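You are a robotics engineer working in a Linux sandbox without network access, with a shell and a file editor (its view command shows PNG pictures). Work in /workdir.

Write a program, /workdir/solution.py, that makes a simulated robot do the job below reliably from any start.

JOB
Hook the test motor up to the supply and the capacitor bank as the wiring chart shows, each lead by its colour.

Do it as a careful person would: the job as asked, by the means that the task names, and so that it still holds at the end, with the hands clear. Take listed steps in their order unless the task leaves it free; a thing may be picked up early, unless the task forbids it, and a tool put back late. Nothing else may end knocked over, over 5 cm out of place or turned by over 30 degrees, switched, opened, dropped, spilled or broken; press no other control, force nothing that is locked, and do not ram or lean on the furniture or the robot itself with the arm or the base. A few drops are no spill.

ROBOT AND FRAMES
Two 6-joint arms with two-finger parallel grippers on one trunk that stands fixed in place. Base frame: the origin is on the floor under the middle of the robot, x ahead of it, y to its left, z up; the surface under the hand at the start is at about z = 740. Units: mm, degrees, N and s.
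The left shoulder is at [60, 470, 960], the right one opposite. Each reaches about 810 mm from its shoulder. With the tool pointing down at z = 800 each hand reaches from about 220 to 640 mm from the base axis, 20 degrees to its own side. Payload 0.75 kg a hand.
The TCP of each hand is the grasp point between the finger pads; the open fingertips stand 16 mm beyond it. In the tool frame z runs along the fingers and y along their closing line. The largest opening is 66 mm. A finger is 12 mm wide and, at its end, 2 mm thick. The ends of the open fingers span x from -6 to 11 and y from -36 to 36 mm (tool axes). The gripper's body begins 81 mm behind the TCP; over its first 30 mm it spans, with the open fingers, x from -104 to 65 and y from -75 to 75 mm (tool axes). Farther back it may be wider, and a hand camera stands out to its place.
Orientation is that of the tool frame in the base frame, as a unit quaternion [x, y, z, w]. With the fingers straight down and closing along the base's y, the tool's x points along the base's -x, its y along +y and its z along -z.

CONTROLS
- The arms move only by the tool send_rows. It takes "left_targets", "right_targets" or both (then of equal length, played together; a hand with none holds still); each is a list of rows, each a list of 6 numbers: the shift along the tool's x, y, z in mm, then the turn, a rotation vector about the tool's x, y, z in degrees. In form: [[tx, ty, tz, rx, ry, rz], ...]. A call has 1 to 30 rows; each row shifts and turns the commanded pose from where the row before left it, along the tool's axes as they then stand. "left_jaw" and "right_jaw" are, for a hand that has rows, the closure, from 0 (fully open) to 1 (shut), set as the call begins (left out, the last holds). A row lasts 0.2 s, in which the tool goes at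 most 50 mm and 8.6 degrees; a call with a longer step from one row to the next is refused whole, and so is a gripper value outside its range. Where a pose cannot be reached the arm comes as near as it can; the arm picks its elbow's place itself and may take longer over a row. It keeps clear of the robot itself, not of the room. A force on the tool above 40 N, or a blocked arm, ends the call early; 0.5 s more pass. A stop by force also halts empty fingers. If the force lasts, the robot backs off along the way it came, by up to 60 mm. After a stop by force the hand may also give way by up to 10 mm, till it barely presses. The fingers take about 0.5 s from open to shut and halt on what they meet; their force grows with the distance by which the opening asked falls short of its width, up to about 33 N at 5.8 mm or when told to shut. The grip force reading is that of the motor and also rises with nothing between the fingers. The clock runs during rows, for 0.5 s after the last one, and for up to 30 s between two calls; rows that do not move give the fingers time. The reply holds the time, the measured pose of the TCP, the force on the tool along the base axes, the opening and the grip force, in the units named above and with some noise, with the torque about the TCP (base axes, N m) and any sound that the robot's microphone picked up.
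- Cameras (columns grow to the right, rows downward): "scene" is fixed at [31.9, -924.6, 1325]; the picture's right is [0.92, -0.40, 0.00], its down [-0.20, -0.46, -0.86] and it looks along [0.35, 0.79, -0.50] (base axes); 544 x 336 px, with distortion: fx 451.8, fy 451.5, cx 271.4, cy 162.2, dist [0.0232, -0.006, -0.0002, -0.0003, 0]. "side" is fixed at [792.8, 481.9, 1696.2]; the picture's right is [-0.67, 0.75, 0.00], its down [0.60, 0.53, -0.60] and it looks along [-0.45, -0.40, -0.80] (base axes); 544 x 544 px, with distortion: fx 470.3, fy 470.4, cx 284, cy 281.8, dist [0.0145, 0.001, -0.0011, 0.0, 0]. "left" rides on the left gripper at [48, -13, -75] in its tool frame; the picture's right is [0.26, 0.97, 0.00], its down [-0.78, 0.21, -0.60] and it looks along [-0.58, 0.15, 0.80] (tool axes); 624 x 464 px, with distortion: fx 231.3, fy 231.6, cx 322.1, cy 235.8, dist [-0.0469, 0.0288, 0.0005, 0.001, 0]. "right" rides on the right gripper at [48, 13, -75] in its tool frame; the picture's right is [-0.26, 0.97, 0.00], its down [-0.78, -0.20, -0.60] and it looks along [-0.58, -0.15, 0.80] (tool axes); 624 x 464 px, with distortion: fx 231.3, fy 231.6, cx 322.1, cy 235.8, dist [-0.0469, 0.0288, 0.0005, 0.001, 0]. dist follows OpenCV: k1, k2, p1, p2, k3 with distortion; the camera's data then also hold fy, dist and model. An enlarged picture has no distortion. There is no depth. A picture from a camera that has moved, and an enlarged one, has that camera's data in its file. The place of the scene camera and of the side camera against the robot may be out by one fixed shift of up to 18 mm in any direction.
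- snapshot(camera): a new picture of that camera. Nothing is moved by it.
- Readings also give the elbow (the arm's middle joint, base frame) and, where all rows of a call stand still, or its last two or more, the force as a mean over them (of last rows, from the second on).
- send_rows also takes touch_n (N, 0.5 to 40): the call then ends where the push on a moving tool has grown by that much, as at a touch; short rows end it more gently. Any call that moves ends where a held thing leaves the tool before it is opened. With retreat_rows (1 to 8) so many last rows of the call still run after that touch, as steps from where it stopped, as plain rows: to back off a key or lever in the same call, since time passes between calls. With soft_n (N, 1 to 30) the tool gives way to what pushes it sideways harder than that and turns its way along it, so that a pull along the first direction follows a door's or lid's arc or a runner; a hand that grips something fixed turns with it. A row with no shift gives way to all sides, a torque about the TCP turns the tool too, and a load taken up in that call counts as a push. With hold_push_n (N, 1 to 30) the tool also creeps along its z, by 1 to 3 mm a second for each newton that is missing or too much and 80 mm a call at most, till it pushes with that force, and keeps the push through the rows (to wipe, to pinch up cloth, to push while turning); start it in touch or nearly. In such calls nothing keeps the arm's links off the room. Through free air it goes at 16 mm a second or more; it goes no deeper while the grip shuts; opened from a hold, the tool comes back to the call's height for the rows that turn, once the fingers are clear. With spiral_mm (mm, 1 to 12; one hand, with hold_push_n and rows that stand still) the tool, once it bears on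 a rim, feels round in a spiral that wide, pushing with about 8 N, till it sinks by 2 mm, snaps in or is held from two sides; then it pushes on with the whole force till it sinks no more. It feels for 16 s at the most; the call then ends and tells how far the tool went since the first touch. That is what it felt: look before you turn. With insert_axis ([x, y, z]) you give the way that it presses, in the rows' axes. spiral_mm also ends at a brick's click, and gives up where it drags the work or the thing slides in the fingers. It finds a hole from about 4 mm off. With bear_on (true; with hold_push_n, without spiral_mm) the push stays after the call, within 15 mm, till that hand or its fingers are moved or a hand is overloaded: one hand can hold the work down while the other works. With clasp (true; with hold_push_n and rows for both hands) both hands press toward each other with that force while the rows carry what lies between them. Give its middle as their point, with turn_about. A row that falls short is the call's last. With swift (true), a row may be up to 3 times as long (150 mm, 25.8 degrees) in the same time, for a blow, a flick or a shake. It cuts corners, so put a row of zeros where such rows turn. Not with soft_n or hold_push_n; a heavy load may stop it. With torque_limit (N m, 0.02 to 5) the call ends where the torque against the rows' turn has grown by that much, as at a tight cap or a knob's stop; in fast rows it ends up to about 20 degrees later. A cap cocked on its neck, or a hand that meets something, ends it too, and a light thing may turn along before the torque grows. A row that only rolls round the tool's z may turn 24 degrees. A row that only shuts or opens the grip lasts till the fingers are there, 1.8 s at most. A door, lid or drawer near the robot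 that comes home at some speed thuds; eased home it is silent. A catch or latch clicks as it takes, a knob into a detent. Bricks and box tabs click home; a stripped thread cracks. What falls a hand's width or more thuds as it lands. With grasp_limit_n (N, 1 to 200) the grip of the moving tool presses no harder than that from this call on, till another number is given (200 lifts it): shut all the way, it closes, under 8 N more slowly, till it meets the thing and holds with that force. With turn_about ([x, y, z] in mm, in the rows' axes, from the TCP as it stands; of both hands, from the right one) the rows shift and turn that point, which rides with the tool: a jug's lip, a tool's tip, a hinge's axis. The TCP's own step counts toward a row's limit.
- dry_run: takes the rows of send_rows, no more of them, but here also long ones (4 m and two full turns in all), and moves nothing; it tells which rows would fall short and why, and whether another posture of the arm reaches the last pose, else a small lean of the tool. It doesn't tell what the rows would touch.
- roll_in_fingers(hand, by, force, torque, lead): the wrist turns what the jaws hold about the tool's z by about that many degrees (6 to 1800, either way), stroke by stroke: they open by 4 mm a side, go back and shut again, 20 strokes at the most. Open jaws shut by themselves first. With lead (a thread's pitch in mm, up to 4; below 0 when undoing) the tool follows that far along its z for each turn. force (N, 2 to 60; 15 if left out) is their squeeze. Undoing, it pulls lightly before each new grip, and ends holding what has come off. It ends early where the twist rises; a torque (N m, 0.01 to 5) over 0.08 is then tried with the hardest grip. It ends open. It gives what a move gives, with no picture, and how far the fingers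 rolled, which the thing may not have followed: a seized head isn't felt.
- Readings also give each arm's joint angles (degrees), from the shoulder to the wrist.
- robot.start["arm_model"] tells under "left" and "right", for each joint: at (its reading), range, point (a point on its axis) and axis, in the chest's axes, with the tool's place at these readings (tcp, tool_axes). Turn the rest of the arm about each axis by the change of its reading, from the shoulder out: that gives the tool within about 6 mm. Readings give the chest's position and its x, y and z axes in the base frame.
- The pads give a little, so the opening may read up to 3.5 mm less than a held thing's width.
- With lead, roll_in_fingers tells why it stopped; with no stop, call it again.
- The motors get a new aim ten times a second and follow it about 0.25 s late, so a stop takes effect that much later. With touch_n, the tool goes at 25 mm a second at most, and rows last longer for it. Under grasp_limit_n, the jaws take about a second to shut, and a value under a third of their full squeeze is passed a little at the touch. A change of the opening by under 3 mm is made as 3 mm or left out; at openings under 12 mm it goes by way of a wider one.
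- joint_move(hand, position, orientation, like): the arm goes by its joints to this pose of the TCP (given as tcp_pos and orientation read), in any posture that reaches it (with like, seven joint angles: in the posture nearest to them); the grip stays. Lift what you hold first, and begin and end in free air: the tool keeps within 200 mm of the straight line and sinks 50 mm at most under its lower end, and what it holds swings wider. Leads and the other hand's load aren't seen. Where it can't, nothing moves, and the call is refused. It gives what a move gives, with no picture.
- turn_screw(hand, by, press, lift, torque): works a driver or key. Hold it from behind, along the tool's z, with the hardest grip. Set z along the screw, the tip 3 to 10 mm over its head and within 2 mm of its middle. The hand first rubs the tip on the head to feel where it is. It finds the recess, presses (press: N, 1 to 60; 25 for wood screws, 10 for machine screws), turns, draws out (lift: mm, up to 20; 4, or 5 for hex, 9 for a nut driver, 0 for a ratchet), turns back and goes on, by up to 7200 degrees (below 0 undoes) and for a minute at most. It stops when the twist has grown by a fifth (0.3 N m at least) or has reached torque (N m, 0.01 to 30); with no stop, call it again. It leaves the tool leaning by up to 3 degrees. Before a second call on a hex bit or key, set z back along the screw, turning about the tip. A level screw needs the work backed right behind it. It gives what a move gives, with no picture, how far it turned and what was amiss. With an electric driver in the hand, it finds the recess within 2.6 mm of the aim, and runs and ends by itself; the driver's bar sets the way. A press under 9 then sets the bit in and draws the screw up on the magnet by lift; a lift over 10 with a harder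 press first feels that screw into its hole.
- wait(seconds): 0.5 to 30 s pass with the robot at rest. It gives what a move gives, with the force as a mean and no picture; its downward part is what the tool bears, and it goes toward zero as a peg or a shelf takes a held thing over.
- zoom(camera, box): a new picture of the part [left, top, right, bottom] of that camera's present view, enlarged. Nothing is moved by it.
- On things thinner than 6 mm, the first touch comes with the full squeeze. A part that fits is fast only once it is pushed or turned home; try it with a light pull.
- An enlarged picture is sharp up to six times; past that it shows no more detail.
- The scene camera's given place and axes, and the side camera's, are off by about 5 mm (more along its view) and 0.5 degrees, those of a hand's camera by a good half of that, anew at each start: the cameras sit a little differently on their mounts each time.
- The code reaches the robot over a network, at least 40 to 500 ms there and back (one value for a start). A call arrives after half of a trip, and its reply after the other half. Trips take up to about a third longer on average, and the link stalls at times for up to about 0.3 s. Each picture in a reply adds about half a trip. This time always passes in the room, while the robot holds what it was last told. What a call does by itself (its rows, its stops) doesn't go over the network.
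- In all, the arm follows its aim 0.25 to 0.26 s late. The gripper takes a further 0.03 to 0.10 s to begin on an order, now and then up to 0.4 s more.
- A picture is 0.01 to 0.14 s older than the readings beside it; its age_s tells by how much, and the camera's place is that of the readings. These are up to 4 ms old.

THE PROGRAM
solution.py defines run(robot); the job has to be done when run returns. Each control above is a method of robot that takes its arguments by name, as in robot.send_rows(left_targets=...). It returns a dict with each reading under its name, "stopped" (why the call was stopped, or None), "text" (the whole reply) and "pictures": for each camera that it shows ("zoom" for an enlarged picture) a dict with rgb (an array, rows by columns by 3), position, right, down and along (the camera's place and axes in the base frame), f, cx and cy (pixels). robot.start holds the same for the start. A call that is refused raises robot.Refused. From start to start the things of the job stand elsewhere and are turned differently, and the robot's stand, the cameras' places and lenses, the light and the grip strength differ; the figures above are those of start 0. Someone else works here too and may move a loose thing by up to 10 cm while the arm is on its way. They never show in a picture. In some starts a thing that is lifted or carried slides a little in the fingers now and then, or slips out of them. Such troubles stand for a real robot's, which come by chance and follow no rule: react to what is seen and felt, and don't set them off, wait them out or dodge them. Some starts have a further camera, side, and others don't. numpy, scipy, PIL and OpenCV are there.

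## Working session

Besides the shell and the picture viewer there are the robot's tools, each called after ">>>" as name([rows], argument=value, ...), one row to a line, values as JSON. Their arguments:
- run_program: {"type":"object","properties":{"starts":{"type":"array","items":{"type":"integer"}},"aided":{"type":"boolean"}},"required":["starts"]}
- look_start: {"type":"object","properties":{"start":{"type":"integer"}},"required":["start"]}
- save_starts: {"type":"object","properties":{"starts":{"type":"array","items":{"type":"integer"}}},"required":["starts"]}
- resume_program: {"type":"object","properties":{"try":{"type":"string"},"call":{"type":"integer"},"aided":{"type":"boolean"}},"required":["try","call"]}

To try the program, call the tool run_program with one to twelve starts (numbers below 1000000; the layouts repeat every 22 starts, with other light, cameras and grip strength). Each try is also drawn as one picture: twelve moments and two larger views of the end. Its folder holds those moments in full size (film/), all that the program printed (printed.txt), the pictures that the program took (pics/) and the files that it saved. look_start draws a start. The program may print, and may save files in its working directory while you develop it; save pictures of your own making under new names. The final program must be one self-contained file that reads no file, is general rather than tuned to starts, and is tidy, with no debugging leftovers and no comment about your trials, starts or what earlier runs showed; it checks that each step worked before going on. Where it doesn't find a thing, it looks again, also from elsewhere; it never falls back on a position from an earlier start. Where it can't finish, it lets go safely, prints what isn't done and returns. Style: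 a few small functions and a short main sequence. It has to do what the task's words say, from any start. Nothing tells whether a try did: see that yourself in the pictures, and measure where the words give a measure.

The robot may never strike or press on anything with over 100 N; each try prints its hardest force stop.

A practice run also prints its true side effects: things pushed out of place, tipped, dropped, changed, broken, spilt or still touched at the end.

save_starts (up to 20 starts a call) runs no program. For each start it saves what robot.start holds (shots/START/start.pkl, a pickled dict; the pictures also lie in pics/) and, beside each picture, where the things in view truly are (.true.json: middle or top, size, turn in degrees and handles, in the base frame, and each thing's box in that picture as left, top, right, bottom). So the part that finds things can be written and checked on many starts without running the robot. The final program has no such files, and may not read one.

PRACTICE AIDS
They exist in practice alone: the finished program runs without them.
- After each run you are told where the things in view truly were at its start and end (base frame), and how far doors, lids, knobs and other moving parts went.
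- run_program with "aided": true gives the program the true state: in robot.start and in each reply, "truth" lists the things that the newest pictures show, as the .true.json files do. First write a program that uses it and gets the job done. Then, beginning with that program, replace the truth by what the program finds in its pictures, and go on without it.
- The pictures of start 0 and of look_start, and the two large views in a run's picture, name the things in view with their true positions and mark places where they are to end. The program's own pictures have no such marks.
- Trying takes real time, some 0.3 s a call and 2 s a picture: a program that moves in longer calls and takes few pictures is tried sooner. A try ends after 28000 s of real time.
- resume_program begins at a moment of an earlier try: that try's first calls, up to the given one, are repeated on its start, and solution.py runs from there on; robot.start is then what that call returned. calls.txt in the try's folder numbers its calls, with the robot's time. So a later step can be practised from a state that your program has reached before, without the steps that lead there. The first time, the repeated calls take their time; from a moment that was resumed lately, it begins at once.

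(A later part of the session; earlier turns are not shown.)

```bash
cd /workdir && wc -l src/*.py && cat src/a_geom.py src/b_view.py
```

```text
   82 src/a_geom.py
  151 src/b_view.py
  128 src/c_find.py
   51 src/d_panel.py
  209 src/e_arm.py
  175 src/f_bench.py
  121 src/g_plan.py
   82 src/h_search.py
  269 src/i_act.py
   94 src/j_main.py
 1362 total
from itertools import permutations, product
from types import SimpleNamespace

import cv2
import numpy as np
from scipy import ndimage
from scipy.optimize import least_squares
from scipy.spatial.transform import Rotation

UP = np.array([0.0, 0.0, 1.0])
TABLE_Z = 740.0
RANDOM = np.random.default_rng(0)


class Setback(Exception):
    """A step did not work out and has to be begun again."""


def frame(rotation=np.eye(3), position=(0, 0, 0)):
    pose = np.eye(4)
    pose[:3, :3], pose[:3, 3] = rotation, position
    return pose


def shift(*vector):
    return frame(position=np.ravel(vector))


def turn(axis, degrees):
    c, s = np.cos(np.radians(degrees)), np.sin(np.radians(degrees))
    i, j = {"x": (1, 2), "y": (2, 0), "z": (0, 1)}[axis]
    pose = np.eye(4)
    pose[i, i], pose[i, j], pose[j, i], pose[j, j] = c, -s, s, c
    return pose


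def twist(six):
    """The pose for a shift (mm) and a rotation vector (degrees)."""
    return frame(cv2.Rodrigues(np.radians(np.array(six[3:], float)))[0], six[:3])


def untwist(pose):
    return np.concatenate([pose[:3, 3], Rotation.from_matrix(pose[:3, :3]).as_rotvec(degrees=True)])


def place(pose, points):
    return np.asarray(points) @ pose[:3, :3].T + pose[:3, 3]


def wrap(degrees):
    return (degrees + 180) % 360 - 180


def azimuth(vector):
    return np.degrees(np.arctan2(vector[1], vector[0]))


inv, norm = np.linalg.inv, np.linalg.norm


def block(xs, ys, zs):
    return np.array([(x, y, z) for x in xs for y in ys for z in zs], float)


def ring(radius, z, corners=16):
    a = np.linspace(0, 2 * np.pi, corners, endpoint=False)
    return np.c_[radius * np.cos(a), radius * np.sin(a), np.full(corners, z)]


# A plug's frame lies in the middle of its body, with z along the pin.
BODY = np.vstack([block((-6.5, 6.5), (-5.2, 5.2), (-12.7, 12.7)), block((-5.2, 5.2), (-6.5, 6.5), (-12.7, 12.7)),
                  block((-5.2, 5.2), (-5.2, 5.2), (-14, 14))])
PIN = np.vstack([ring(2, 14), ring(2, 26), ring(1.2, 28)])
BOOT = np.vstack([ring(4.5, -14), ring(2.7, -24)])
PLUG = [BODY, PIN, BOOT]


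def finger(gap, side):
    """One finger as convex pieces in the tool frame."""
    tip = np.vstack([block((6.5, -6), (0, 2), (17,)), block((14, -13), (0, 17), (-20,))])
    root = np.vstack([tip[4:], block((20, -15), (3, 33), (-30,)), block((20, -22), (6, 40), (-45, -68))])
    return [(part + (0, gap / 2, 0)) * (1, side, 1) for part in (tip, root)]


class View:
    """A picture with its camera's pose, as the arm's readings have it."""

    def __init__(self, picture, camera=None, hand=None, gap=None, tint=None):
        self.picture, self.hand, self.gap, self.tint, self.maps = picture, hand, gap, tint, {}
        self.camera = camera_pose(picture) if camera is None else camera
        self.size = np.array(picture["rgb"].shape[1::-1])
        logs = np.log(cv2.GaussianBlur(picture["rgb"].astype(np.float32), (0, 0), 0.8) + 6)
        self.tones = logs @ np.float32([[1, -0.5, 1 / 3], [-1, -0.5, 1 / 3], [0, 1, 1 / 3]])
        self.hidden = np.zeros(logs.shape[:2], np.float32)
        if hand is not None:
            self.hide(finger(gap, 1) + finger(gap, -1), [hand])

    def project(self, points):
        local = (points - self.camera[:3, 3]) @ self.camera[:3, :3]
        depth = np.maximum(local[..., 2], 1)
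        x, y = local[..., 0] / depth, local[..., 1] / depth
        p = self.picture
        if "dist" in p:
            k1, k2, p1, p2, _ = p["dist"]
            r = np.minimum(x * x + y * y, 4)
            gain = 1 + k1 * r + k2 * r * r
            x, y = x * gain + 2 * p1 * x * y + p2 * (r + 2 * x * x), y * gain + p1 * (r + 2 * y * y) + 2 * p2 * x * y
        return np.stack([p["f"] * x + p["cx"], p.get("fy", p["f"]) * y + p["cy"]], -1)

    def cover(self, parts):
        """The pixels that these convex pieces cover."""
        mask = np.zeros(self.size[::-1], np.float32)
        for part in parts:
            corners = self.project(part).clip(-2e4, 2e4).astype(np.int32)
            cv2.fillConvexPoly(mask, cv2.convexHull(corners), 1)
        return mask

    def hide(self, parts, poses):
        """Leaves out of all searches what a shape covers at these poses."""
        self.hidden = np.maximum(self.hidden, self.cover([place(pose, part) for pose in poses for part in parts]))

    def likeness(self, colour):
        if colour not in self.maps:
            self.maps[colour] = colour_map(self, colour, self.tint)
        return self.maps[colour]

    def pixels_per_mm(self, point):
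        return self.picture["f"] / max((point - self.camera[:3, 3]) @ self.camera[:3, 2], 1)


def camera_pose(picture):
    axes = np.c_[picture["right"], picture["down"], picture["along"]]
    return frame(Rotation.from_matrix(axes).as_matrix(), picture["position"])


def sample(image, pixels, outside=0):
    return cv2.remap(image, np.float32(pixels), None, cv2.INTER_LINEAR, borderValue=(outside,) * 3)


def outline(view, parts, pose, spacing):
    """Points on the visible silhouette of convex pieces, their outward normals in the picture, and their pieces."""
    hulls = [view.project(place(pose, part)).astype(np.float32) for part in parts]
    order = [cv2.convexHull(hull, returnPoints=False)[:, 0] for hull in hulls]
    points, normals, pieces = [], [], []
    for k, (part, hull, ring_order) in enumerate(zip(parts, hulls, order)):
        corners, flat = part[np.r_[ring_order, ring_order[0]]], hull[np.r_[ring_order, ring_order[0]]]
        steps = np.diff(flat, axis=0)
        run = np.r_[0, np.cumsum(norm(steps, axis=1))]
        if run[-1] < 4:
            continue
        at = np.linspace(0, run[-1], int(np.clip(run[-1] / spacing, 8, 120)), endpoint=False) + 0.01
        edge = np.searchsorted(run, at) - 1
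        share = ((at - run[edge]) / (run[edge + 1] - run[edge]))[:, None]
        pixels = flat[edge] + share * steps[edge]
        free = np.ones(len(at), bool)
        for j, other in enumerate(hulls):
            if j != k and np.all(other.min(0) < flat.max(0) + 2) and np.all(other.max(0) > flat.min(0) - 2):
                free &= [cv2.pointPolygonTest(other[order[j]], (float(u), float(v)), True) < -1.5 for u, v in pixels]
        points.append((corners[edge] + share * (corners[edge + 1] - corners[edge]))[free])
        normals.append((steps[edge][:, ::-1] * (1, -1) / norm(steps[edge], axis=1)[:, None])[free])
        pieces.append(np.full(free.sum(), k))
    if not points:
        return np.zeros((0, 3)), np.zeros((0, 2)), np.zeros(0, int)
    return np.vstack(points), np.vstack(normals), np.concatenate(pieces)


def find_edges(view, points, normals, pieces, reach, strength):
    """For each outline point the best edge within reach (pixels) along its normal; NaN where there is none."""
    offsets = np.arange(-np.ceil(reach) - 3, np.ceil(reach) + 3.1, 0.5)
    pixels = view.project(points)
    lines = pixels[:, None] + offsets[:, None] * normals[:, None]
    score = strength(view, lines, pieces)
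    usable = ndimage.maximum_filter1d(sample(view.hidden, lines, 1), 11, axis=1) < 0.1
    peak = (score >= ndimage.maximum_filter1d(score, 5, axis=1)) & usable & (np.abs(offsets) <= reach)
    best = np.argmax(score * peak * (1 - 0.4 * (offsets / reach) ** 2), axis=1).clip(1, len(offsets) - 2)
    before, top, after = (score[np.arange(len(best)), best + k] for k in (-1, 0, 1))
    offset = offsets[best] + 0.25 * (after - before) / np.maximum(2 * top - before - after, 1e-6)
    found = peak[np.arange(len(best)), best] & (top > 1)
    return np.where(found, (pixels * normals).sum(1) + offset, np.nan), usable[:, len(offsets) // 2]


def fit_shape(views, parts, guess, spread, strength, reaches, start=None):
    """Moves a shape onto the edges in the views.

    The pose may leave the guess by about spread (mm and degrees, in the shape's axes); reaches are the search
    widths of the rounds in mm. Gives the pose, and for each piece the share of its visible outline on an edge.
    """
    spread = np.array(spread, float)
    x = np.zeros(6) if start is None else untwist(inv(guess) @ start) / spread
    for reach in reaches:
        pose, seen = guess @ twist(x * spread), []
        for view in views:
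            scale = np.median([view.pixels_per_mm(place(pose, part).mean(0)) for part in parts])
            points, normals, pieces = outline(view, parts, pose, max(scale, 2))
            if len(points):
                width = max(reach * scale, 2)
                goal, visible = find_edges(view, place(pose, points), normals, pieces, width, strength)
                seen.append((view, points[visible], normals[visible], goal[visible], pieces[visible], width))
        if not seen:
            return pose, np.zeros(len(parts))

        def misses(x):
            pose = guess @ twist(x * spread)
            return np.concatenate([((view.project(place(pose, points)) * normals).sum(1) - goal) / width
                                   for view, points, normals, goal, _, width in seen])

        for _ in range(5):
            miss = misses(x)
            good = np.isfinite(miss)
            slope = np.array([misses(x + 0.01 * e) - miss for e in np.eye(6)]).T[good] / 0.01
            weighted = slope.T * 3 / (1 + (miss[good] / 0.4) ** 2)
            x = x - np.linalg.solve(weighted @ slope + np.eye(6), weighted @ miss[good] + x)
    hit, pieces = np.abs(misses(x)) < 0.6, np.concatenate([s[4] for s in seen])
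    shares = np.bincount(pieces, hit, len(parts)) / np.maximum(np.bincount(pieces, minlength=len(parts)), 8)
    return guess @ twist(x * spread), shares


def dark_edge(view, lines, pieces=None):
    """Edge strength for things that are darker than what surrounds them."""
    bright = np.exp(sample(view.tones, lines)[..., 2])
    return ndimage.gaussian_filter1d(bright, 1.5, axis=1, order=1) / (bright.max(1, keepdims=True) * 0.01)


def plug_edge(colour):
    """Edge strength for a plug: its colour ends at the rim of body and boot, and the bare pin has any rim."""
    def strength(view, lines, pieces):
        change = norm(ndimage.gaussian_filter1d(sample(view.tones, lines), 1.5, axis=1, order=1) * (1, 1, 0.4), axis=2)
        rim = np.minimum(change, 0.02 + change / 4) / 0.006
        likeness = ndimage.uniform_filter1d(sample(view.likeness(colour), lines), 5, axis=1)
        inside = np.maximum(np.roll(likeness, 5, axis=1), 0.7 if colour == "white" else 0.1)
        body = dark_edge(view, lines) if colour == "black" else rim * (0.1 + inside * (1 - np.roll(likeness, -5, axis=1)))
        return np.where(pieces[:, None] == 1, 0.9 * rim, body)
    return strength
```

```bash
cd /workdir && cat src/c_find.py
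```

```text
def ramp(value, low, high):
    return np.clip((value - low) / (high - low), 0, 1)


def colour_map(view, colour, table):
    """How much each pixel looks like a lead of this colour, judged against the bench top's tint."""
    red, blue = view.tones[..., 0] - table[0], view.tones[..., 1] - table[1]
    bench = (np.abs(red) < 0.06) & (np.abs(blue) < 0.1)
    bright = view.tones[..., 2] - np.median(view.tones[..., 2][bench] if bench.mean() > 0.03 else view.tones[..., 2])
    grey = ramp(blue, 0.08, 0.2) * ramp(blue, 0.6, 0.45) * ramp(np.abs(red + 0.08), 0.25, 0.15)
    dim = ramp(blue, 0.02, 0.15) * ramp(blue, 0.6, 0.45) * ramp(np.abs(red), 0.35, 0.25)
    bluish = ramp(blue, 0.45, 0.65) * ramp(red, -0.12, -0.22)
    return np.float32({
        "red": ramp(red, 0.2, 0.4),
        "blue": bluish * ramp(bright, -1.1, -0.8),  # the supply's sides are a darker blue
        "green": ramp(red, -0.22, -0.4) * ramp(blue, 0.5, 0.35),
        "yellow": ramp(blue, -0.12, -0.3) * ramp(red, 0.35, 0.25),
        "white": grey * ramp(bright, -0.25, -0.05),
        "black": np.maximum(dim * ramp(bright, -0.25, -0.45), grey * ramp(bright, 0.2, 0.05)),  # its faces shine
        "dark": dim * ramp(bright, -0.25, -0.45),
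        "colourless": dim,
        "bluish": bluish,
    }[colour]) * (1 - view.hidden)


def top_view(view, image, low, high, z, scale, outside=0):
    """The image as seen from straight above on the plane at z, and that plane's points."""
    x, y = np.meshgrid(np.arange(low[0], high[0], 1 / scale), np.arange(low[1], high[1], 1 / scale), indexing="ij")
    points = np.stack([x, y, np.full_like(x, z)], -1)
    return sample(image, view.project(points), outside), points


def lying(position, heading):
    """The pose of a plug that lies flat, its pin toward the heading and its x up."""
    return shift(position) @ turn("z", heading) @ turn("y", 90) @ turn("z", 180)


PLUG_SPOTS = [(block((-9, -4.5, 0, 4.5, 9), (-4, 0, 4), (0,)), 1.0), (block((-16, -19, -22), (0,), (0,)), 0.4),
              (block((-8, 0, 8), (-12, 12), (0,)), -0.5), (block((19, 23), (-5, 5), (0,)), -0.4),
              (block((-21,), (-8, 8), (0,)), -0.2), (block((20, 24, 34), (0,), (0,)), -0.3)]


def spot_plugs(flat, points):
    """Poses of plug-shaped patches in a view from above, with their scores."""
    thick = cv2.blur(flat, (9, 9))
    labels, count = ndimage.label(thick > 0.62)
    flat, found = cv2.GaussianBlur(flat, (0, 0), 1), []
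    headings = np.arange(0, 360, 6)
    turns = np.array([turn("z", heading)[:2, :2] for heading in headings])
    for k, box in enumerate(ndimage.find_objects(labels), 1):
        cells = np.argwhere(labels[box] == k) + (box[0].start, box[1].start)
        if not 12 < len(cells) < 2500:
            continue
        cells = cells[np.all(cells % 2 == 0, axis=1)]
        if not len(cells):
            continue
        score = 0
        for spots, weight in PLUG_SPOTS:
            at = cells[:, None, None] + spots[:, :2] @ turns.transpose(0, 2, 1)
            score = score + weight * ndimage.map_coordinates(flat, np.moveaxis(at, -1, 0), order=1).mean(-1)
        while score.max() > 0.6:
            i, j = np.unravel_index(score.argmax(), score.shape)
            found.append((score[i, j], lying(points[tuple(cells[i])], headings[j])))
            local = (cells - cells[i]) @ turns[j]
            score[(np.abs(local[:, 0]) < 26) & (np.abs(local[:, 1]) < 12)] = 0
    return found


def spot_lying(views, colour, middle, reach, floors):
    """Plugs of a colour that seem to lie on one of the floors near a point, as (score, pose), the best first."""
    spots = []
    raised = 5.5 if colour == "white" else 0.0  # of a white plug only the upper face shows well
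    for floor in floors:
        tops = [top_view(view, view.likeness(colour), middle[:2] - reach, middle[:2] + reach, floor + 6.5 + raised, 1)
                for view in views]
        spots += spot_plugs(np.mean([flat for flat, _ in tops], axis=0), tops[0][1])
    return sorted([(score, shift(-raised * UP) @ pose) for score, pose in spots if score > 0.8], key=lambda s: -s[0])


def filled_with(views, colour, pose, part=0.8 * BODY):
    """How much of a part of a plug at this pose has a colour."""
    masks = [view.cover([place(pose, part)]) * (1 - view.hidden) for view in views]
    return np.mean([(view.likeness(colour) * mask).sum() / (mask.sum() + 1) for view, mask in zip(views, masks)])


def measure_lying(views, colour, score, guess, spread=(4, 3, 3, 6, 12, 10)):
    """The pose of a plug that was spotted, if its outline and its colour bear that out."""
    pose, shares = fit_shape(views, PLUG, guess, spread, plug_edge(colour), (3, 1.8, 1, 0.6))
    own, dark = filled_with(views, colour, pose), filled_with(views, "dark", pose, BOOT * (0.7, 0.7, 1))
    log('    lying', colour, [v.n for v in views], pose[:3, 3], azimuth(pose[:, 2]), 'tilt', np.degrees(np.arcsin(pose[2, 2])), 'score', score, shares, own, dark)
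    if score + shares @ (0.6, 0.15, 0.25) > 1.55 and shares[0] > 0.45 and own > 0.35 and (dark > 0.5) == (colour == "black"):
        return pose


def spot_hanging(views, colour, guess, spread, rounds=6, count=1500):
    """The pose near the guess at which a plug on its cord best covers the colour, and its score."""
    spots = np.vstack([points for points, _ in HANGING_SPOTS])
    weights = np.concatenate([np.full(len(points), weight / len(points)) for points, weight in HANGING_SPOTS])
    maps = [cv2.GaussianBlur(view.likeness(colour), (0, 0), view.pixels_per_mm(guess[:3, 3])) for view in views]
    spread, x = np.array(spread, float), RANDOM.normal(size=(4 * count, 5))
    for k in range(rounds):
        turns = guess[:3, :3] @ Rotation.from_rotvec(np.c_[x[:, 3:] * spread[3:], 0 * x[:, 0]], degrees=True).as_matrix()
        middles, score = place(guess, x[:, :3] * spread[:3]), -0.015 * (x ** 2).sum(1)
        for view, likeness in zip(views, maps):
            across = np.cross(turns[..., 2], middles - view.camera[:3, 3])
            axes = np.stack([turns[..., 2], across / norm(across, axis=1)[:, None]], 1)
            score += sample(likeness, view.project(middles[:, None] + spots @ axes)) @ weights / len(views)
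        best = np.argsort(-score)[:max(count // 20 >> k, 10)]
        x = x[RANDOM.choice(best, count)] + RANDOM.normal(size=(count, 5)) * 0.5 * 0.6 ** k * RANDOM.random((count, 1))
    return frame(turns[best[0]], middles[best[0]]), score[best[0]]


HANGING_SPOTS = [(np.array(list(product(along, across)), float), weight) for along, across, weight in (
    ((-12, -6, 0, 6, 12), (-5, 0, 5), 1.0), ((-22, -26, -32, -38), (0,), 0.5), ((-12, 0, 12), (-11.5, 11.5), -0.6),
    ((23, 27), (-5, 5), -0.3), ((-23, -32), (-7, 7), -0.3))]


def measure_hanging(views, colour, guess, doubt):
    """The pose of a plug that hangs pin down within some doubt (mm) of a guess, and how well it shows."""
    tone = {"black": "colourless", "white": "colourless", "blue": "bluish"}.get(colour, colour)
    rough, score = spot_hanging(views, tone, guess, (*doubt, 5, 5))
    fits = [fit_shape(views, PLUG, rough @ turn("z", yaw), (1.5, 3, 1.5, 5, 3, 15), plug_edge(tone), (3, 1.8, 1, 0.5, 0.3))
            for yaw in (0, -30, 30)]
    pose, shares = max(fits, key=lambda fit: fit[1] @ (1, 0.2, 0.3))
    log('    hanging', [v.n for v in views], pose[:3, 3], untwist(inv(guess) @ pose), 'score', score, shares)
    return pose, score + shares @ (0.6, 0.15, 0.25)
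```

```bash
cd /workdir && cat src/d_panel.py src/e_arm.py
```

```text
# The panel's frame lies in the motor's middle rear socket, with the base frame's axes.
BOXES = {"supply": (165, 8, "115 V,230 V,N,AUX,TEMP,EARTH"), "motor": (0, 0, "U1,U2,Z1,TH,PE,Z2"),
         "capacitor": (-165, 8, "COM,12 uF,16 uF,20 uF,25 uF,30 uF")}
SOCKETS = {label: np.array([-40.0 * (k // 3), y + 42 * (1 - k % 3), z])
           for y, z, labels in BOXES.values() for k, label in enumerate(labels.split(","))}
SOCKET_RINGS = [ring(7.1, 0, 24) + at for at in SOCKETS.values()]
BOX_HEIGHT = 48.0
PANEL_Z = TABLE_Z + BOX_HEIGHT


def search_panel(view, guess, spread, rounds=7, count=2000):
    """The pose near the guess at which the most sockets fall on dark rings in white."""
    bright = np.exp(view.tones[..., 2]) * (1 - view.hidden)
    white = np.percentile(bright, 98)
    centres = np.array(list(SOCKETS.values()))
    inner = ring(4.8, 0, 6)
    outer = np.array([(11, 0, 0), (8, 8, 0), (8, -8, 0), (0, 11, 0), (0, -11, 0), (0, 20, 0), (0, -20, 0)])
    pivot = 0.3 * view.camera[:3, 3] + 0.7 * view.hand[:3, 3]
    spots = place(guess, (centres[:, None] + np.vstack([inner, outer])).reshape(-1, 3)) - pivot
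    spread = np.array(spread, float)
    x = RANDOM.normal(size=(4 * count, 6))
    for k in range(rounds):
        turns = Rotation.from_rotvec(x[:, 3:] * spread[3:], degrees=True).as_matrix()
        pixels = view.project(spots @ turns.transpose(0, 2, 1) + (x[:, :3] * spread[:3] + pivot)[:, None])
        shade = sample(bright, pixels).reshape(len(x), len(centres), -1)
        ground = np.sort(shade[..., len(inner):], axis=-1)[..., 1:4].mean(-1) + 1
        rings = ramp(1 - shade[..., :len(inner)].mean(-1) / ground, 0.1, 0.7) * ramp(ground / white, 0.2, 0.6)
        score = rings.sum(1) - 0.03 * (x ** 2).sum(1)
        best = np.argsort(-score)[:max(count // 20 >> k, 10)]
        top = x[best[0]]
        x = x[RANDOM.choice(best, count)] + RANDOM.normal(size=(count, 6)) * 0.5 * 0.6 ** k * RANDOM.random((count, 1))
        x[0] = top
    return shift(pivot) @ twist(top * spread) @ shift(-pivot) @ guess


def spot_panel(view):
    """A rough pose of the panel, from the row of three white tops."""
    bright = np.exp(view.tones[..., 2])
    white = np.float32(ramp(bright / np.percentile(bright, 98), 0.7, 0.85) * ramp(view.tones[..., 1] - view.tint[1], 0.05, 0.15))
    flat, points = top_view(view, white, (150, -500), (800, 500), PANEL_Z + 5, 0.25)
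    best = (-np.inf, None)
    for yaw in range(-20, 21, 5):
        x, y, _ = np.moveaxis(place(turn("z", -yaw), block(range(-160, 161, 4), range(-300, 301, 4), (0,))), -1, 0)
        edge = np.maximum(np.abs(x + 16) - 52, np.abs(np.abs(np.abs(y) - 82.5) - 82.5) - 69)
        pattern = np.where(edge < 0, 1, -1.0 * (edge < 25)).reshape(81, -1)
        score = cv2.filter2D(flat, -1, pattern, borderType=cv2.BORDER_CONSTANT)
        at = points.reshape(-1, 3)[score.argmax()]
        best = max(best, (score.max(), shift(at[0], at[1], PANEL_Z) @ turn("z", yaw)), key=lambda item: item[0])
    return best[1]


# How far each joint comes to rest from its command (degrees), and its stiffness (N m per radian).
SAG = np.array([0.0, 1.0, 0.4, 0.0, 0.2, 0.0])
SLACK = np.array([0.08, 0.55, 0.27, 0.0, 0.1, 0.0])
STIFFNESS = np.array([60.0, 230.0, 250.0, 70.0, 135.0, 30.0])


class Arm:
    """One arm with its camera. Joint angles are as read; poses are true ones, once the arm is calibrated."""

    def __init__(self, robot, name):
        self.robot, self.name, self.side = robot, name, 1 if name == "left" else -1
        model = robot.start["arm_model"][name]
        shoulder, elbow, wrist = (np.array(model["point"][k]) for k in (1, 3, 5))
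        self.shoulder = shoulder + np.round(robot.start["chest position"])
        self.upper, self.fore, self.reach = norm(elbow - shoulder), norm(wrist - elbow), norm(model["tcp"] - wrist)
        self.crook = np.degrees(np.arccos((elbow - shoulder)[2] / self.upper)) * np.sign(
            (elbow - shoulder)[:2] @ (wrist - shoulder)[:2]) - model["at"][1]
        self.low, self.high = np.delete(np.array(model["range"]), 2, 0).T
        self.errors, self.tint, self.heard = np.zeros(12), None, ""
        self.held, self.meant = None, None  # a plug's pose in the tool frame, as last seen and as the grip was meant
        self.firm = False  # whether the grip is one for plugging in
        self.read(robot.start)
        self.command = self.joints - SAG
        self.lens = robot.start["pictures"][name]
        self.given_mount = inv(self.read_pose) @ camera_pose(self.lens)

    def read(self, reply):
        name = self.name
        self.read_pose = frame(Rotation.from_quat(reply[name + "_orientation"]).as_matrix(), reply[name + "_tcp_pos"])
        self.joints = self.sharpen(np.delete(np.array(reply[name + "_joint angles"], float), 2), self.read_pose)
        self.gap = reply[name + "_finger_gap"]
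        self.force = np.array(reply.get(name + "_mean force", reply[name + "_wrist_force"]))
        self.heard += "".join(line for line in reply["text"].splitlines() if line.startswith("heard"))
        self.reply = reply

    @property
    def pose(self):
        return self.forward(self.joints)

    @property
    def mount(self):
        return self.given_mount @ twist(self.errors[6:])

    def chain(self, q):
        s = -self.side
        base = shift(self.shoulder) @ turn("z", s * q[0])
        elbow = base @ turn("y", q[1] + self.crook) @ shift(0, 0, self.upper) @ turn("y", q[2] - self.crook)
        wrist = elbow @ shift(0, 0, self.fore) @ turn("z", s * q[3]) @ turn("y", q[4]) @ turn("z", s * q[5])
        return wrist @ shift(0, 0, self.reach)

    def forward(self, q):
        return self.chain(q + self.errors[:6])

    def jacobian(self, q, point=np.eye(4)):
        """How a frame that rides on the tool shifts and turns along its own axes, per degree of each joint."""
        back = inv(self.chain(q) @ point)
        return np.array([untwist(back @ self.chain(q + 0.01 * e) @ point) for e in np.eye(6)]).T / 0.01

    def sharpen(self, q, pose):
        """Rounded joint angles, refined by the pose that was read with them."""
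        slope = self.jacobian(q)
        return q + np.linalg.solve(slope.T @ slope + np.eye(6), slope.T @ untwist(inv(self.chain(q)) @ pose))

    def postures(self, pose, margin=4):
        """The joint angles that reach a pose with the wrist bent forward, in a list that is empty if there are none."""
        x, y, z = pose[:3, 3] - pose[:3, 2] * self.reach - self.shoulder
        far, s = norm((x, y, z)), -self.side
        if not 150 < far < self.upper + self.fore - margin:
            return []
        waist, slope = azimuth((x, y)), np.degrees(np.arctan2(np.hypot(x, y), z))
        lift = np.degrees(np.arccos((self.upper ** 2 + far ** 2 - self.fore ** 2) / (2 * self.upper * far)))
        drop = np.degrees(np.arccos((self.fore ** 2 + far ** 2 - self.upper ** 2) / (2 * self.fore * far)))
        m = (turn("z", waist) @ turn("y", slope + drop))[:3, :3].T @ pose[:3, :3]
        roll, bend, spin = np.degrees([np.arctan2(m[1, 2], m[0, 2]), np.arccos(np.clip(m[2, 2], -1, 1)),
                                       np.arctan2(m[2, 1], -m[2, 0])])
        q = wrap(np.array([s * waist, slope - lift - self.crook, lift + drop + self.crook, s * roll, bend, s * spin])
                 - self.errors[:6])
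        return [q] if np.minimum(q - self.low, self.high - q).min() > margin and q[4] > 1.5 * margin else []

    def toward(self, pose, q=None, point=np.eye(4), weights=(1, 1, 1, 3, 3, 3)):
        """The joint angles near q that bring a frame riding on the tool as close as they can to a pose."""
        q = self.joints if q is None else q
        weights, effort = np.array(weights, float), np.diag([0.1, 0.1, 0.1, 0.3, 0.3, 0.3]) ** 2
        for _ in range(6):
            slope = self.jacobian(q + self.errors[:6], point) * weights[:, None]
            miss = untwist(inv(self.forward(q) @ point) @ pose) * weights
            step = np.linalg.solve(slope.T @ slope + effort, slope.T @ miss)
            q = np.clip(q + step / max(np.abs(step).max() / 15, 1), self.low + 1, self.high - 1)
            if np.abs(step).max() < 0.05:
                break
        return q

    def displaced(self, q, vector):
        """These joint angles with the tool moved by a vector and the wrist's joints as they are."""
        goal, q = self.forward(q)[:3, 3] + vector, q.copy()
        for _ in range(6):
            pose = self.forward(q)
            slope = pose[:3, :3] @ self.jacobian(q + self.errors[:6])[:3, :3]
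            q[:3] += np.linalg.solve(slope.T @ slope + 0.05 * np.eye(3), slope.T @ (goal - pose[:3, 3])).clip(-15, 15)
            q[2] = max(q[2], self.crook + 10)
        return q

    def check(self):
        if self.reply["stopped"]:
            self.command = self.joints
            raise Setback(self.reply["stopped"])

    def rows_to(self, end, speed):
        """How many rows it takes to bring the command to these joint angles."""
        line = np.linspace(self.command, end, 9)
        steps = np.array([untwist(inv(self.chain(a)) @ self.chain(b)) for a, b in zip(line, line[1:])])
        return 1 + int(8 * max(norm(steps[:, :3], axis=1).max() / speed * 5, norm(steps[:, 3:], axis=1).max() / 8,
                               np.abs(line[1] - line[0]).max() / 12))

    def commands(self, path):
        """The commands for a path; in the last, each joint is told to go on by what will hold it back."""
        way = path[-1] - (path[-2] if len(path) > 1 else self.joints)
        last = np.where((np.abs(way) < 0.04) & (len(path) == 1), self.command, path[-1] - SAG + np.sign(way) * SLACK)
        return [q - SAG for q in path[:-1]] + [last]

    def move(self, *path, speed=200):
        move({self: path}, speed)

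    def note_lag(self, before):
        """Brings the remembered command in line with where the free arm has come to rest."""
        way, lag = self.joints - before, self.joints - self.command - SAG
        self.command = self.joints - SAG - np.where(np.abs(way) > 0.1, -np.sign(way) * SLACK, lag.clip(-SLACK, SLACK))

    def swing(self, q):
        """Goes to these joint angles by the joints, whichever way the wrist is bent."""
        pose, before = self.chain(q - SAG), self.joints
        try:
            self.read(self.robot.joint_move(hand=self.name, position=pose[:3, 3].tolist(), like=np.insert(q, 2, 0).tolist(),
                                            orientation=Rotation.from_matrix(pose[:3, :3]).as_quat().tolist()))
        except self.robot.Refused as refusal:
            raise Setback(refusal) from None
        self.check()
        self.command = q - SAG
        self.note_lag(before)

    def settle(self, pose, point=np.eye(4), within=1.0, speed=80, tries=4):
        """Brings a frame that rides on the tool to a nearby pose; gives the distance that is left."""
        for _ in range(tries):
            self.move(self.toward(pose, point=point), speed=speed)
            miss = norm((self.pose @ point - pose)[:3, 3])
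            if miss < within:
                break
        return miss

    def bear(self, force, aim, point=np.eye(4)):
        """One step toward pushing with a force at a frame that rides on the tool, which is kept turned like the aim."""
        pose, slope = self.pose @ point, self.jacobian(self.joints + self.errors[:6], point)
        torque = np.degrees(slope[:3].T @ pose[:3, :3].T @ (force + self.force)) / 1000
        tilt = untwist(inv(pose) @ aim) * (0, 0, 0, 0.8, 0.8, 0.8)
        upright = np.linalg.solve(slope.T @ slope + 0.03 * np.eye(6), slope.T @ tilt)
        drive({self: [self.command + np.degrees(torque / STIFFNESS) + upright]}, speed=30)

    def grip(self, gap):
        self.held, self.firm = None, False
        send({self: np.zeros((3, 6))}, **{self.name + "_jaw": 1 - gap / 66})

    def look(self, point=None, width=None):
        """A picture from the hand's camera; with a point, enlarged to so many mm around it."""
        if point is None:
            picture = self.robot.snapshot(camera=self.name)["pictures"][self.name]
        else:
            whole = View(self.lens, self.pose @ self.mount)
            half = whole.size * np.clip(width * whole.pixels_per_mm(point) / whole.size[1], 1 / 6, 1) / 2
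            middle = np.clip(whole.project(point), half, whole.size - half)
            box = np.r_[middle - half, middle + half].round().astype(int).tolist()
            picture = self.robot.zoom(camera=self.name, box=box)["pictures"]["zoom"]
        self.joints = self.sharpen(self.joints, camera_pose(picture) @ inv(self.given_mount))
        return View(picture, self.pose @ self.mount, self.pose, self.gap, self.tint)


def send(rows, **options):
    """Plays rows on one arm or on both."""
    reply = next(iter(rows)).robot.send_rows(**{arm.name + "_targets": rows[arm].tolist() for arm in rows}, **options)
    for arm in rows:
        arm.read(reply)
        if reply["stopped"]:
            arm.command = arm.joints
    arm.check()


def drive(commands, speed):
    """Takes each arm's command through its joint angles, the arms keeping in step."""
    rows = {arm: [] for arm in commands}
    for ends in zip(*commands.values()):
        count = max(arm.rows_to(end, speed) for arm, end in zip(commands, ends))
        for arm, end in zip(commands, ends):
            poses = [arm.chain(q) for q in np.linspace(arm.command, end, count + 1)]
            rows[arm] += [untwist(inv(a) @ b) for a, b in zip(poses, poses[1:])]
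            arm.command = end
    for parts in zip(*(np.array_split(steps, (len(steps) + 27) // 28) for steps in rows.values())):
        send({arm: np.vstack([part, np.zeros((2, 6))]) for arm, part in zip(rows, parts)})


def move(paths, speed):
    """Takes each arm through its postures in free air."""
    before = {arm: path[-2] if len(path) > 1 else arm.joints for arm, path in paths.items()}
    drive({arm: arm.commands(path) for arm, path in paths.items()}, speed)
    for arm, path in paths.items():
        arm.note_lag(before[arm])
        if np.abs(arm.joints - path[-1]).max() > 60:
            log('  flipped', arm.joints, path[-1])
            arm.swing(path[-1])
```

```bash
cd /workdir && cat src/f_bench.py src/g_plan.py
```

```text
def hand_pose(heading, lean):
    """The hand pointing down and leaning toward a heading, with its camera on that side."""
    return turn("z", heading) @ turn("y", 180 - lean) @ turn("z", 180)


def hand_points(gap):
    """Points on the outside of the hand, in the tool frame."""
    levels = ((16.5, -5.5, 1.5), (-2, -9, 9), (-20, -13, 17), (-33, -15, 30), (-50, -22, 33), (-70, -22, 33))
    finger = np.vstack([block((6, back), (gap / 2, gap / 2 + thick), (z,)) for z, back, thick in levels])
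    return np.vstack([finger, finger * (1, -1, 1), block((40, 52, 64), (-26, 0, 26), (-64, -80, -100)),
                      block((-25, 25), range(-75, 76, 15), (-78, -111)),
                      *(block((x,), (-24, 0, 24), (z,)) for x, z in ((-55, -84), (-80, -86), (-104, -92), (-115, -117), (-78, -136))),
                      block((-32, 32), (-32, 32), (-140, -170, -200, -230))])


def platform_distance(points):
    return np.maximum(points[..., 0] - 172, points[..., 2] - 832)


class Bench:
    """What is known of the bench: where the panel stands, and which sockets hold a plug."""

    def __init__(self, arms):
        self.arms, self.panel, self.sightings, self.filled = arms, None, [], {}
        self.chart_front, self.last_seen = {1: 205.0, -1: 205.0}, {}

    @property
    def table(self):
        return self.panel[2, 3] - BOX_HEIGHT

    def other(self, arm):
        return next(other for other in self.arms.values() if other is not arm)

    def solids(self, cords=0):
        """The lower and upper corners of all that stands on the bench, in the panel's frame."""
        floor = -BOX_HEIGHT
        solids = [((-67, y - 69, floor), (35, y + 69, z)) for y, z, _ in BOXES.values()]
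        solids += [((75, -65, floor), (202, 65, -43)), ((35, -55, floor), (100, 0, -25)), ((88, -48, floor), (186, 48, 100))]
        for side, front in self.chart_front.items():
            y = sorted((0, 265 * side))
            solids += [((front + 0.5 * max(top - 90, 0), y[0], floor), (600, y[1], top)) for top in (90, 170, 250, 330)]
        solids += [(SOCKETS[name] - (8 + cords, 8 + cords, 0), SOCKETS[name] + (8 + cords, 8 + cords, 38 + cords))
                   for name in self.filled]
        return np.array(solids, float)

    def distance(self, points, cords=0):
        """How far each point is from the things on the bench and from the robot's own platform."""
        solids, local = self.solids(cords), place(inv(self.panel), points)[..., None, :]
        outside = np.maximum(solids[:, 0] - local, local - solids[:, 1])
        things = (norm(outside.clip(0), axis=-1) + outside.max(-1).clip(None, 0)).min(-1)
        return np.minimum(things, platform_distance(points))

    def floor(self, point):
        """The height of what a thing at this place would lie on."""
        at = place(inv(self.panel), point)[:2]
        tops = [high[2] for low, high in self.solids()[:6] if np.all(low[:2] < at) and np.all(at < high[:2])]
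        return self.panel[2, 3] + max(tops, default=-BOX_HEIGHT)

    def note_free(self, point):
        """Takes the chart's stand to begin only behind a point at which a plug lies."""
        x, y, _ = place(inv(self.panel), point)
        if abs(y) < 290:
            self.chart_front[np.sign(y)] = max(self.chart_front[np.sign(y)], x + 45)

    def within(self, point):
        x, y, _ = place(inv(self.panel), point)
        return -230 < x < 300 and abs(y) < 680

    def room(self, pose, gap, cords=0):
        """The room that is left round a hand at this pose; the fingertips may reach the table."""
        local = hand_points(gap)
        points = place(pose, local) + 10 * UP * (local[:, 2:] > 0)
        above = np.where(local[:, 2] > -30, np.inf, points[:, 2] - self.table)
        return (np.minimum(self.distance(points, cords), above) - 0.04 * norm(local, axis=1)).min()

    def path_room(self, arm, path, gap, cords=0):
        poses = [arm.forward(q) for a, b in zip(path, path[1:])
                 for q in np.linspace(a, b, int(np.abs((b - a) * (3, 3, 3, 1, 1, 1)).max() / 8) + 2)[1:]]
        return min(min(self.room(pose, gap, cords), pose[2, 3] - self.table) for pose in poses)

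    def sight_panel(self, arm, view, doubt):
        """Finds the panel in a picture, near where it is expected, and learns from it; tells whether it could."""
        guess = search_panel(view, self.panel, np.array([3, 3, 3, 1, 1, 1]) * doubt)
        fits = [fit_shape([view], SOCKET_RINGS, guess @ shift(x, y, 0), np.array([4, 4, 4, 1.5, 1.5, 1.5]) * doubt,
                          dark_edge, (3.5, 2.5, 1.5, 0.7)) for x, y in product((0, -40, 40), (0, -42, 42))]
        (_, rival), (pose, shares) = sorted(fits, key=lambda fit: (fit[1] > 0.7).sum())[-2:]
        centres = np.array(list(SOCKETS.values()))[shares > 0.7]
        log('  sight', arm.name, view.n, len(centres), (rival > 0.7).sum())
        if len(centres) < max(8, (rival > 0.7).sum() + 2):
            return False
        rays = place(inv(view.camera) @ pose, centres)
        self.sightings.append((arm.name, arm.joints, centres, rays / norm(rays, axis=1)[:, None]))
        if self.calibrate() < 0.6:
            return True
        log('  dropped')
        self.sightings.pop()
        self.calibrate()
        return False

    def calibrate(self):
        """Finds the joints' offsets, the cameras' seats and the panel's place that agree with all sightings."""
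        spread = np.r_[np.tile([1.2, 0.5, 0.7, 3, 2.5, 3, 2.5, 2.5, 2.5, 0.3, 0.3, 0.3], 2), 50, 50, 2, 5]
        prior = np.r_[np.zeros(24), self.panel[:2, 3], PANEL_Z, 0]

        def misses(x):
            self.arms["left"].errors, self.arms["right"].errors = x[:12], x[12:24]
            self.panel = shift(x[24:27]) @ turn("z", x[27])
            cameras = [self.arms[name].forward(q) @ self.arms[name].mount for name, q, _, _ in self.sightings]
            seen = [place(inv(camera) @ self.panel, s[2]) for camera, s in zip(cameras, self.sightings)]
            return np.concatenate([(x - prior) / spread] + [(at / norm(at, axis=1)[:, None] - s[3]).ravel() / 0.004
                                                            for at, s in zip(seen, self.sightings)])

        start = np.r_[self.arms["left"].errors, self.arms["right"].errors, self.panel[:3, 3], azimuth(self.panel[:, 0])]
        best = least_squares(misses, start, x_scale=spread, loss="soft_l1", f_scale=2, ftol=1e-4, max_nfev=30).x
        return np.sqrt(np.mean(misses(best) ** 2))


def viewpoints(bench, arm, target, distance, turns):
    """Clear postures from which the camera has the target in the open part of its picture, the nearest first."""
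    found = []
    for heading, lean in turns:
        pose = hand_pose(heading, lean)
        pose[:3, 3] = target - place(pose, arm.mount[:3, 3] + distance * np.array([-0.31, 0.06 * arm.side, 0.95]))
        if pose[2, 3] > bench.table + 60 and bench.room(pose, 66, cords=40) > 25:
            found += arm.postures(pose, margin=8)
    return sorted(found, key=lambda q: np.abs(q - arm.joints).sum())


def home(arm):
    return arm.postures(shift(280, 540 * arm.side, 1040) @ hand_pose(180, 0))[0]


def travel(bench, arm, goal):
    """Takes the empty hand to a posture, over whatever is in the way."""
    start = arm.joints
    up, down = (arm.displaced(q, UP * max(bench.table + 220 - arm.forward(q)[2, 3], 0)) for q in (start, goal))
    enough = min(25, *(bench.room(arm.forward(q), arm.gap, cords=30) - 1 for q in (start, goal)))
    raised = [np.r_[q[0], home(arm)[1:3], q[3:]] for q in (up, down)]
    path = max(([up, down, goal], [up, *raised, down, goal]),
               key=lambda path: min(bench.path_room(arm, [start, *path], arm.gap, cords=30), enough))
    arm.move(*path, speed=240)


def calibrate_arm(bench, arm):
    """Shows the panel to a hand's camera from a round of viewpoints; tells whether it was seen often enough."""
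    seen = 0
    for heading, lean, distance in CALIBRATION_VIEWS:
        turns = [((heading + change) * arm.side, lean) for change in (0, -20, 20)]
        for q in viewpoints(bench, arm, place(bench.panel, (-20, 80 * arm.side, 0)), distance, turns)[:1]:
            travel(bench, arm, q)
            seen += bench.sight_panel(arm, arm.look(), doubt=3 if seen < 3 else 1)
    travel(bench, arm, home(arm))
    return seen >= 4


def get_bearings(bench):
    """Finds the panel, and calibrates both arms on it."""
    for arm in bench.arms.values():
        arm.move(home(arm))
        view = arm.look()
        ground = top_view(view, view.tones, (280, 560 * arm.side - 260), (420, 560 * arm.side + 260), TABLE_Z, 0.2)[0]
        arm.tint = np.median(ground.reshape(-1, 3), axis=0)
    for x, arm in product((330, 390), bench.arms.values()):
        arm.move(*arm.postures(shift(x, 110 * arm.side, 1100) @ hand_pose(180, -10)))
        bench.panel, bench.sightings = spot_panel(arm.look()), []
        log('panel', untwist(bench.panel))
        if calibrate_arm(bench, arm) and calibrate_arm(bench, bench.other(arm)):
            return
    raise Setback("the sockets are not in sight")


CALIBRATION_VIEWS = [(-160, 10, 270), (-160, -15, 220), (-100, 20, 230), (-60, 45, 260), (-20, 20, 200),
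                     (20, 40, 240), (70, 10, 220), (140, -10, 260)]


OPENING = 28
# Lean of the hand toward the cord, turn about the vertical and lean to the side.
GRIPS = list(product((35, 28), (8, -8), (0,))) + list(product((35, 28, 15, 0, -20, -35), (0,), (0, 12, -12, 26, -26)))
CATCH = shift(0, 0, -3) @ turn("y", 40 - 90) @ shift(0, 0, -9)  # the hand's pose in the frame of a hanging plug
HANG = 459.0  # how far one plug of a lead hangs under the other


def hand_on_plug(lean, yaw=0, roll=0):
    """The hand's pose in the frame of a lying plug, with the fingertips just down on what the plug lies on."""
    pose = shift(0, 0, -3) @ turn("x", yaw) @ turn("z", roll) @ turn("y", lean - 90) @ shift(0, 0, -11.5)
    tips = place(pose, block((-5.5, 5.5), (-OPENING / 2, OPENING / 2), (16.5,)))
    return shift(-6.5 - tips[:, 0].min(), 0, 0) @ pose


def levelled(plug):
    """A plug's pose without its roll, and without a slope that is too slight to matter."""
    slope = np.degrees(np.arcsin(plug[2, 2]))
    return lying(plug[:3, 3], azimuth(plug[:, 2])) @ turn("y", slope if abs(slope) > 12 else 0)


def seated(bench, socket, yaw=0.0):
    """A plug's pose in a socket; at no yaw its x is toward the robot."""
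    return bench.panel @ shift(SOCKETS[socket]) @ turn("z", yaw) @ turn("y", 180) @ shift(0, 0, -14)


def ease(bench, arm, q, gap):
    """How comfortable a posture is: 0 at best, and less the nearer it is to a thing or to a limit of the arm."""
    room = bench.room(arm.forward(q), gap)
    limits = min((q - arm.low).min(), (arm.high - q).min(), q[4] - 3, q[2] - arm.crook - 12)
    return -np.inf if room < 0 else min(room - 12, 0) + min(limits - 15, 0)


def plugging_way(bench, arm, socket, held):
    """The best way to have a plug in a socket, as (ease, posture, yaw)."""
    best = (-np.inf, None, None)
    for yaw in range(-70, 71, 10):
        hand = seated(bench, socket, yaw) @ inv(held)
        sinking = platform_distance(place(shift(-40 * UP) @ hand, hand_points(12))).min()  # a push aims that much lower
        for q, above in product(arm.postures(hand), arm.postures(shift(25 * UP) @ hand)):
            if np.abs(q - above).max() < 40:
                score = ease(bench, arm, q, 24) - abs(yaw) / 16 + min(sinking - 12, 0)
                best = max(best, (score, q, yaw), key=lambda way: way[0])
    return best


def taking_ways(bench, plug):
    """Ways to take a lying plug; best are those in which it can be plugged in without a change of grip."""
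    ways = []
    for arm, (lean, yaw, roll) in product(bench.arms.values(), GRIPS):
        for q in arm.postures(plug @ hand_on_plug(lean, yaw, roll)):
            score = ease(bench, arm, q, OPENING) - (abs(yaw) + abs(roll)) / 3
            score += (lean - 35) / 2 if lean >= 28 else -18 - abs(lean - 15) / 8
            ways.append(SimpleNamespace(score=score, arm=arm, plug=plug, grip=(lean, yaw, roll), posture=q))
    return [way for way in ways if way.score > -np.inf]


def meeting_place(bench, giver, offset=(0, 0, 0)):
    """Where the lower plug of a raised lead is to hang, over the bare strip in front of the boxes.

    An offset is counted away from the robot, toward the giver's side and up.
    """
    return np.array([place(bench.panel, (-125, 0, 0))[0] + offset[0], (50 + offset[1]) * giver.side,
                     bench.table + 178 + offset[2]])


def hanging(arm, position):
    """The pose of a plug that hangs pin down, facing an arm's side."""
    return shift(position) @ turn("z", -90 * arm.side) @ turn("y", 180)


def facing_posture(arm, position):
    """The posture in which a hand points to the other's side and has a plug that hangs at a position in its fingers."""
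    return arm.toward(hanging(arm, position) @ CATCH, np.array([40.0, 20, 110, 50, 45, -80]))


def raised_posture(bench, arm):
    """The posture in which the held plug stands pin up, with the other end of its lead at the meeting place."""
    for tilt in (0, 20, 40, 60, 80):
        for q in arm.postures(shift(meeting_place(bench, arm, HANG * UP)) @ turn("z", 180) @ turn("y", -tilt) @ inv(arm.held)):
            return q
    raise Setback("the lead cannot be raised")


def upright(arm, q, position):
    """The posture with the fingers straight down at a position and the hand rolled as in another posture."""
    q = np.r_[q[:3], 0, 0, np.clip(q[3] + q[5], -170, 170)]
    for _ in range(4):
        q[4] = np.clip(180 - q[1] - q[2], 15, 120)
        q = arm.displaced(q, position - arm.forward(q)[:3, 3])
    return q


def straight_path(arm, goal):
    """Postures that turn the wrist evenly on a straight way to a goal."""
    a, b = arm.pose[:3, 3], arm.forward(goal)[:3, 3]
    steps = [(arm.joints + share * (goal - arm.joints), a + share * (b - a)) for share in np.linspace(0, 1, 7)[1:-1]]
    return [arm.displaced(q, point - arm.forward(q)[:3, 3]) for q, point in steps] + [goal]


def wiring_order(bench, chart):
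    """The colours in an order that leaves the hands most room: the rear row of sockets before the front row."""
    def comfort(order):
        before, scores = dict(bench.filled), []
        for colour in order:
            for arm, socket in share_out(bench, chart[colour]).items():
                scores.append(plugging_way(bench, arm, socket, inv(hand_on_plug(37)))[0])
                bench.filled[socket] = 0
        bench.filled = before
        return -sum(score ** 2 for score in scores)

    rows = [[colour for colour in chart if (SOCKETS[chart[colour][1]][0] < 0) == front] for front in (False, True)]
    return [colour for row in rows for colour in max(permutations(row), key=comfort)]


def share_out(bench, sockets):
    """Which arm serves which socket of a lead, the motor's first."""
    outer, inner = sockets
    arm = bench.arms["left" if SOCKETS[outer][1] > 0 else "right"]
    return {bench.other(arm): inner, arm: outer}
```

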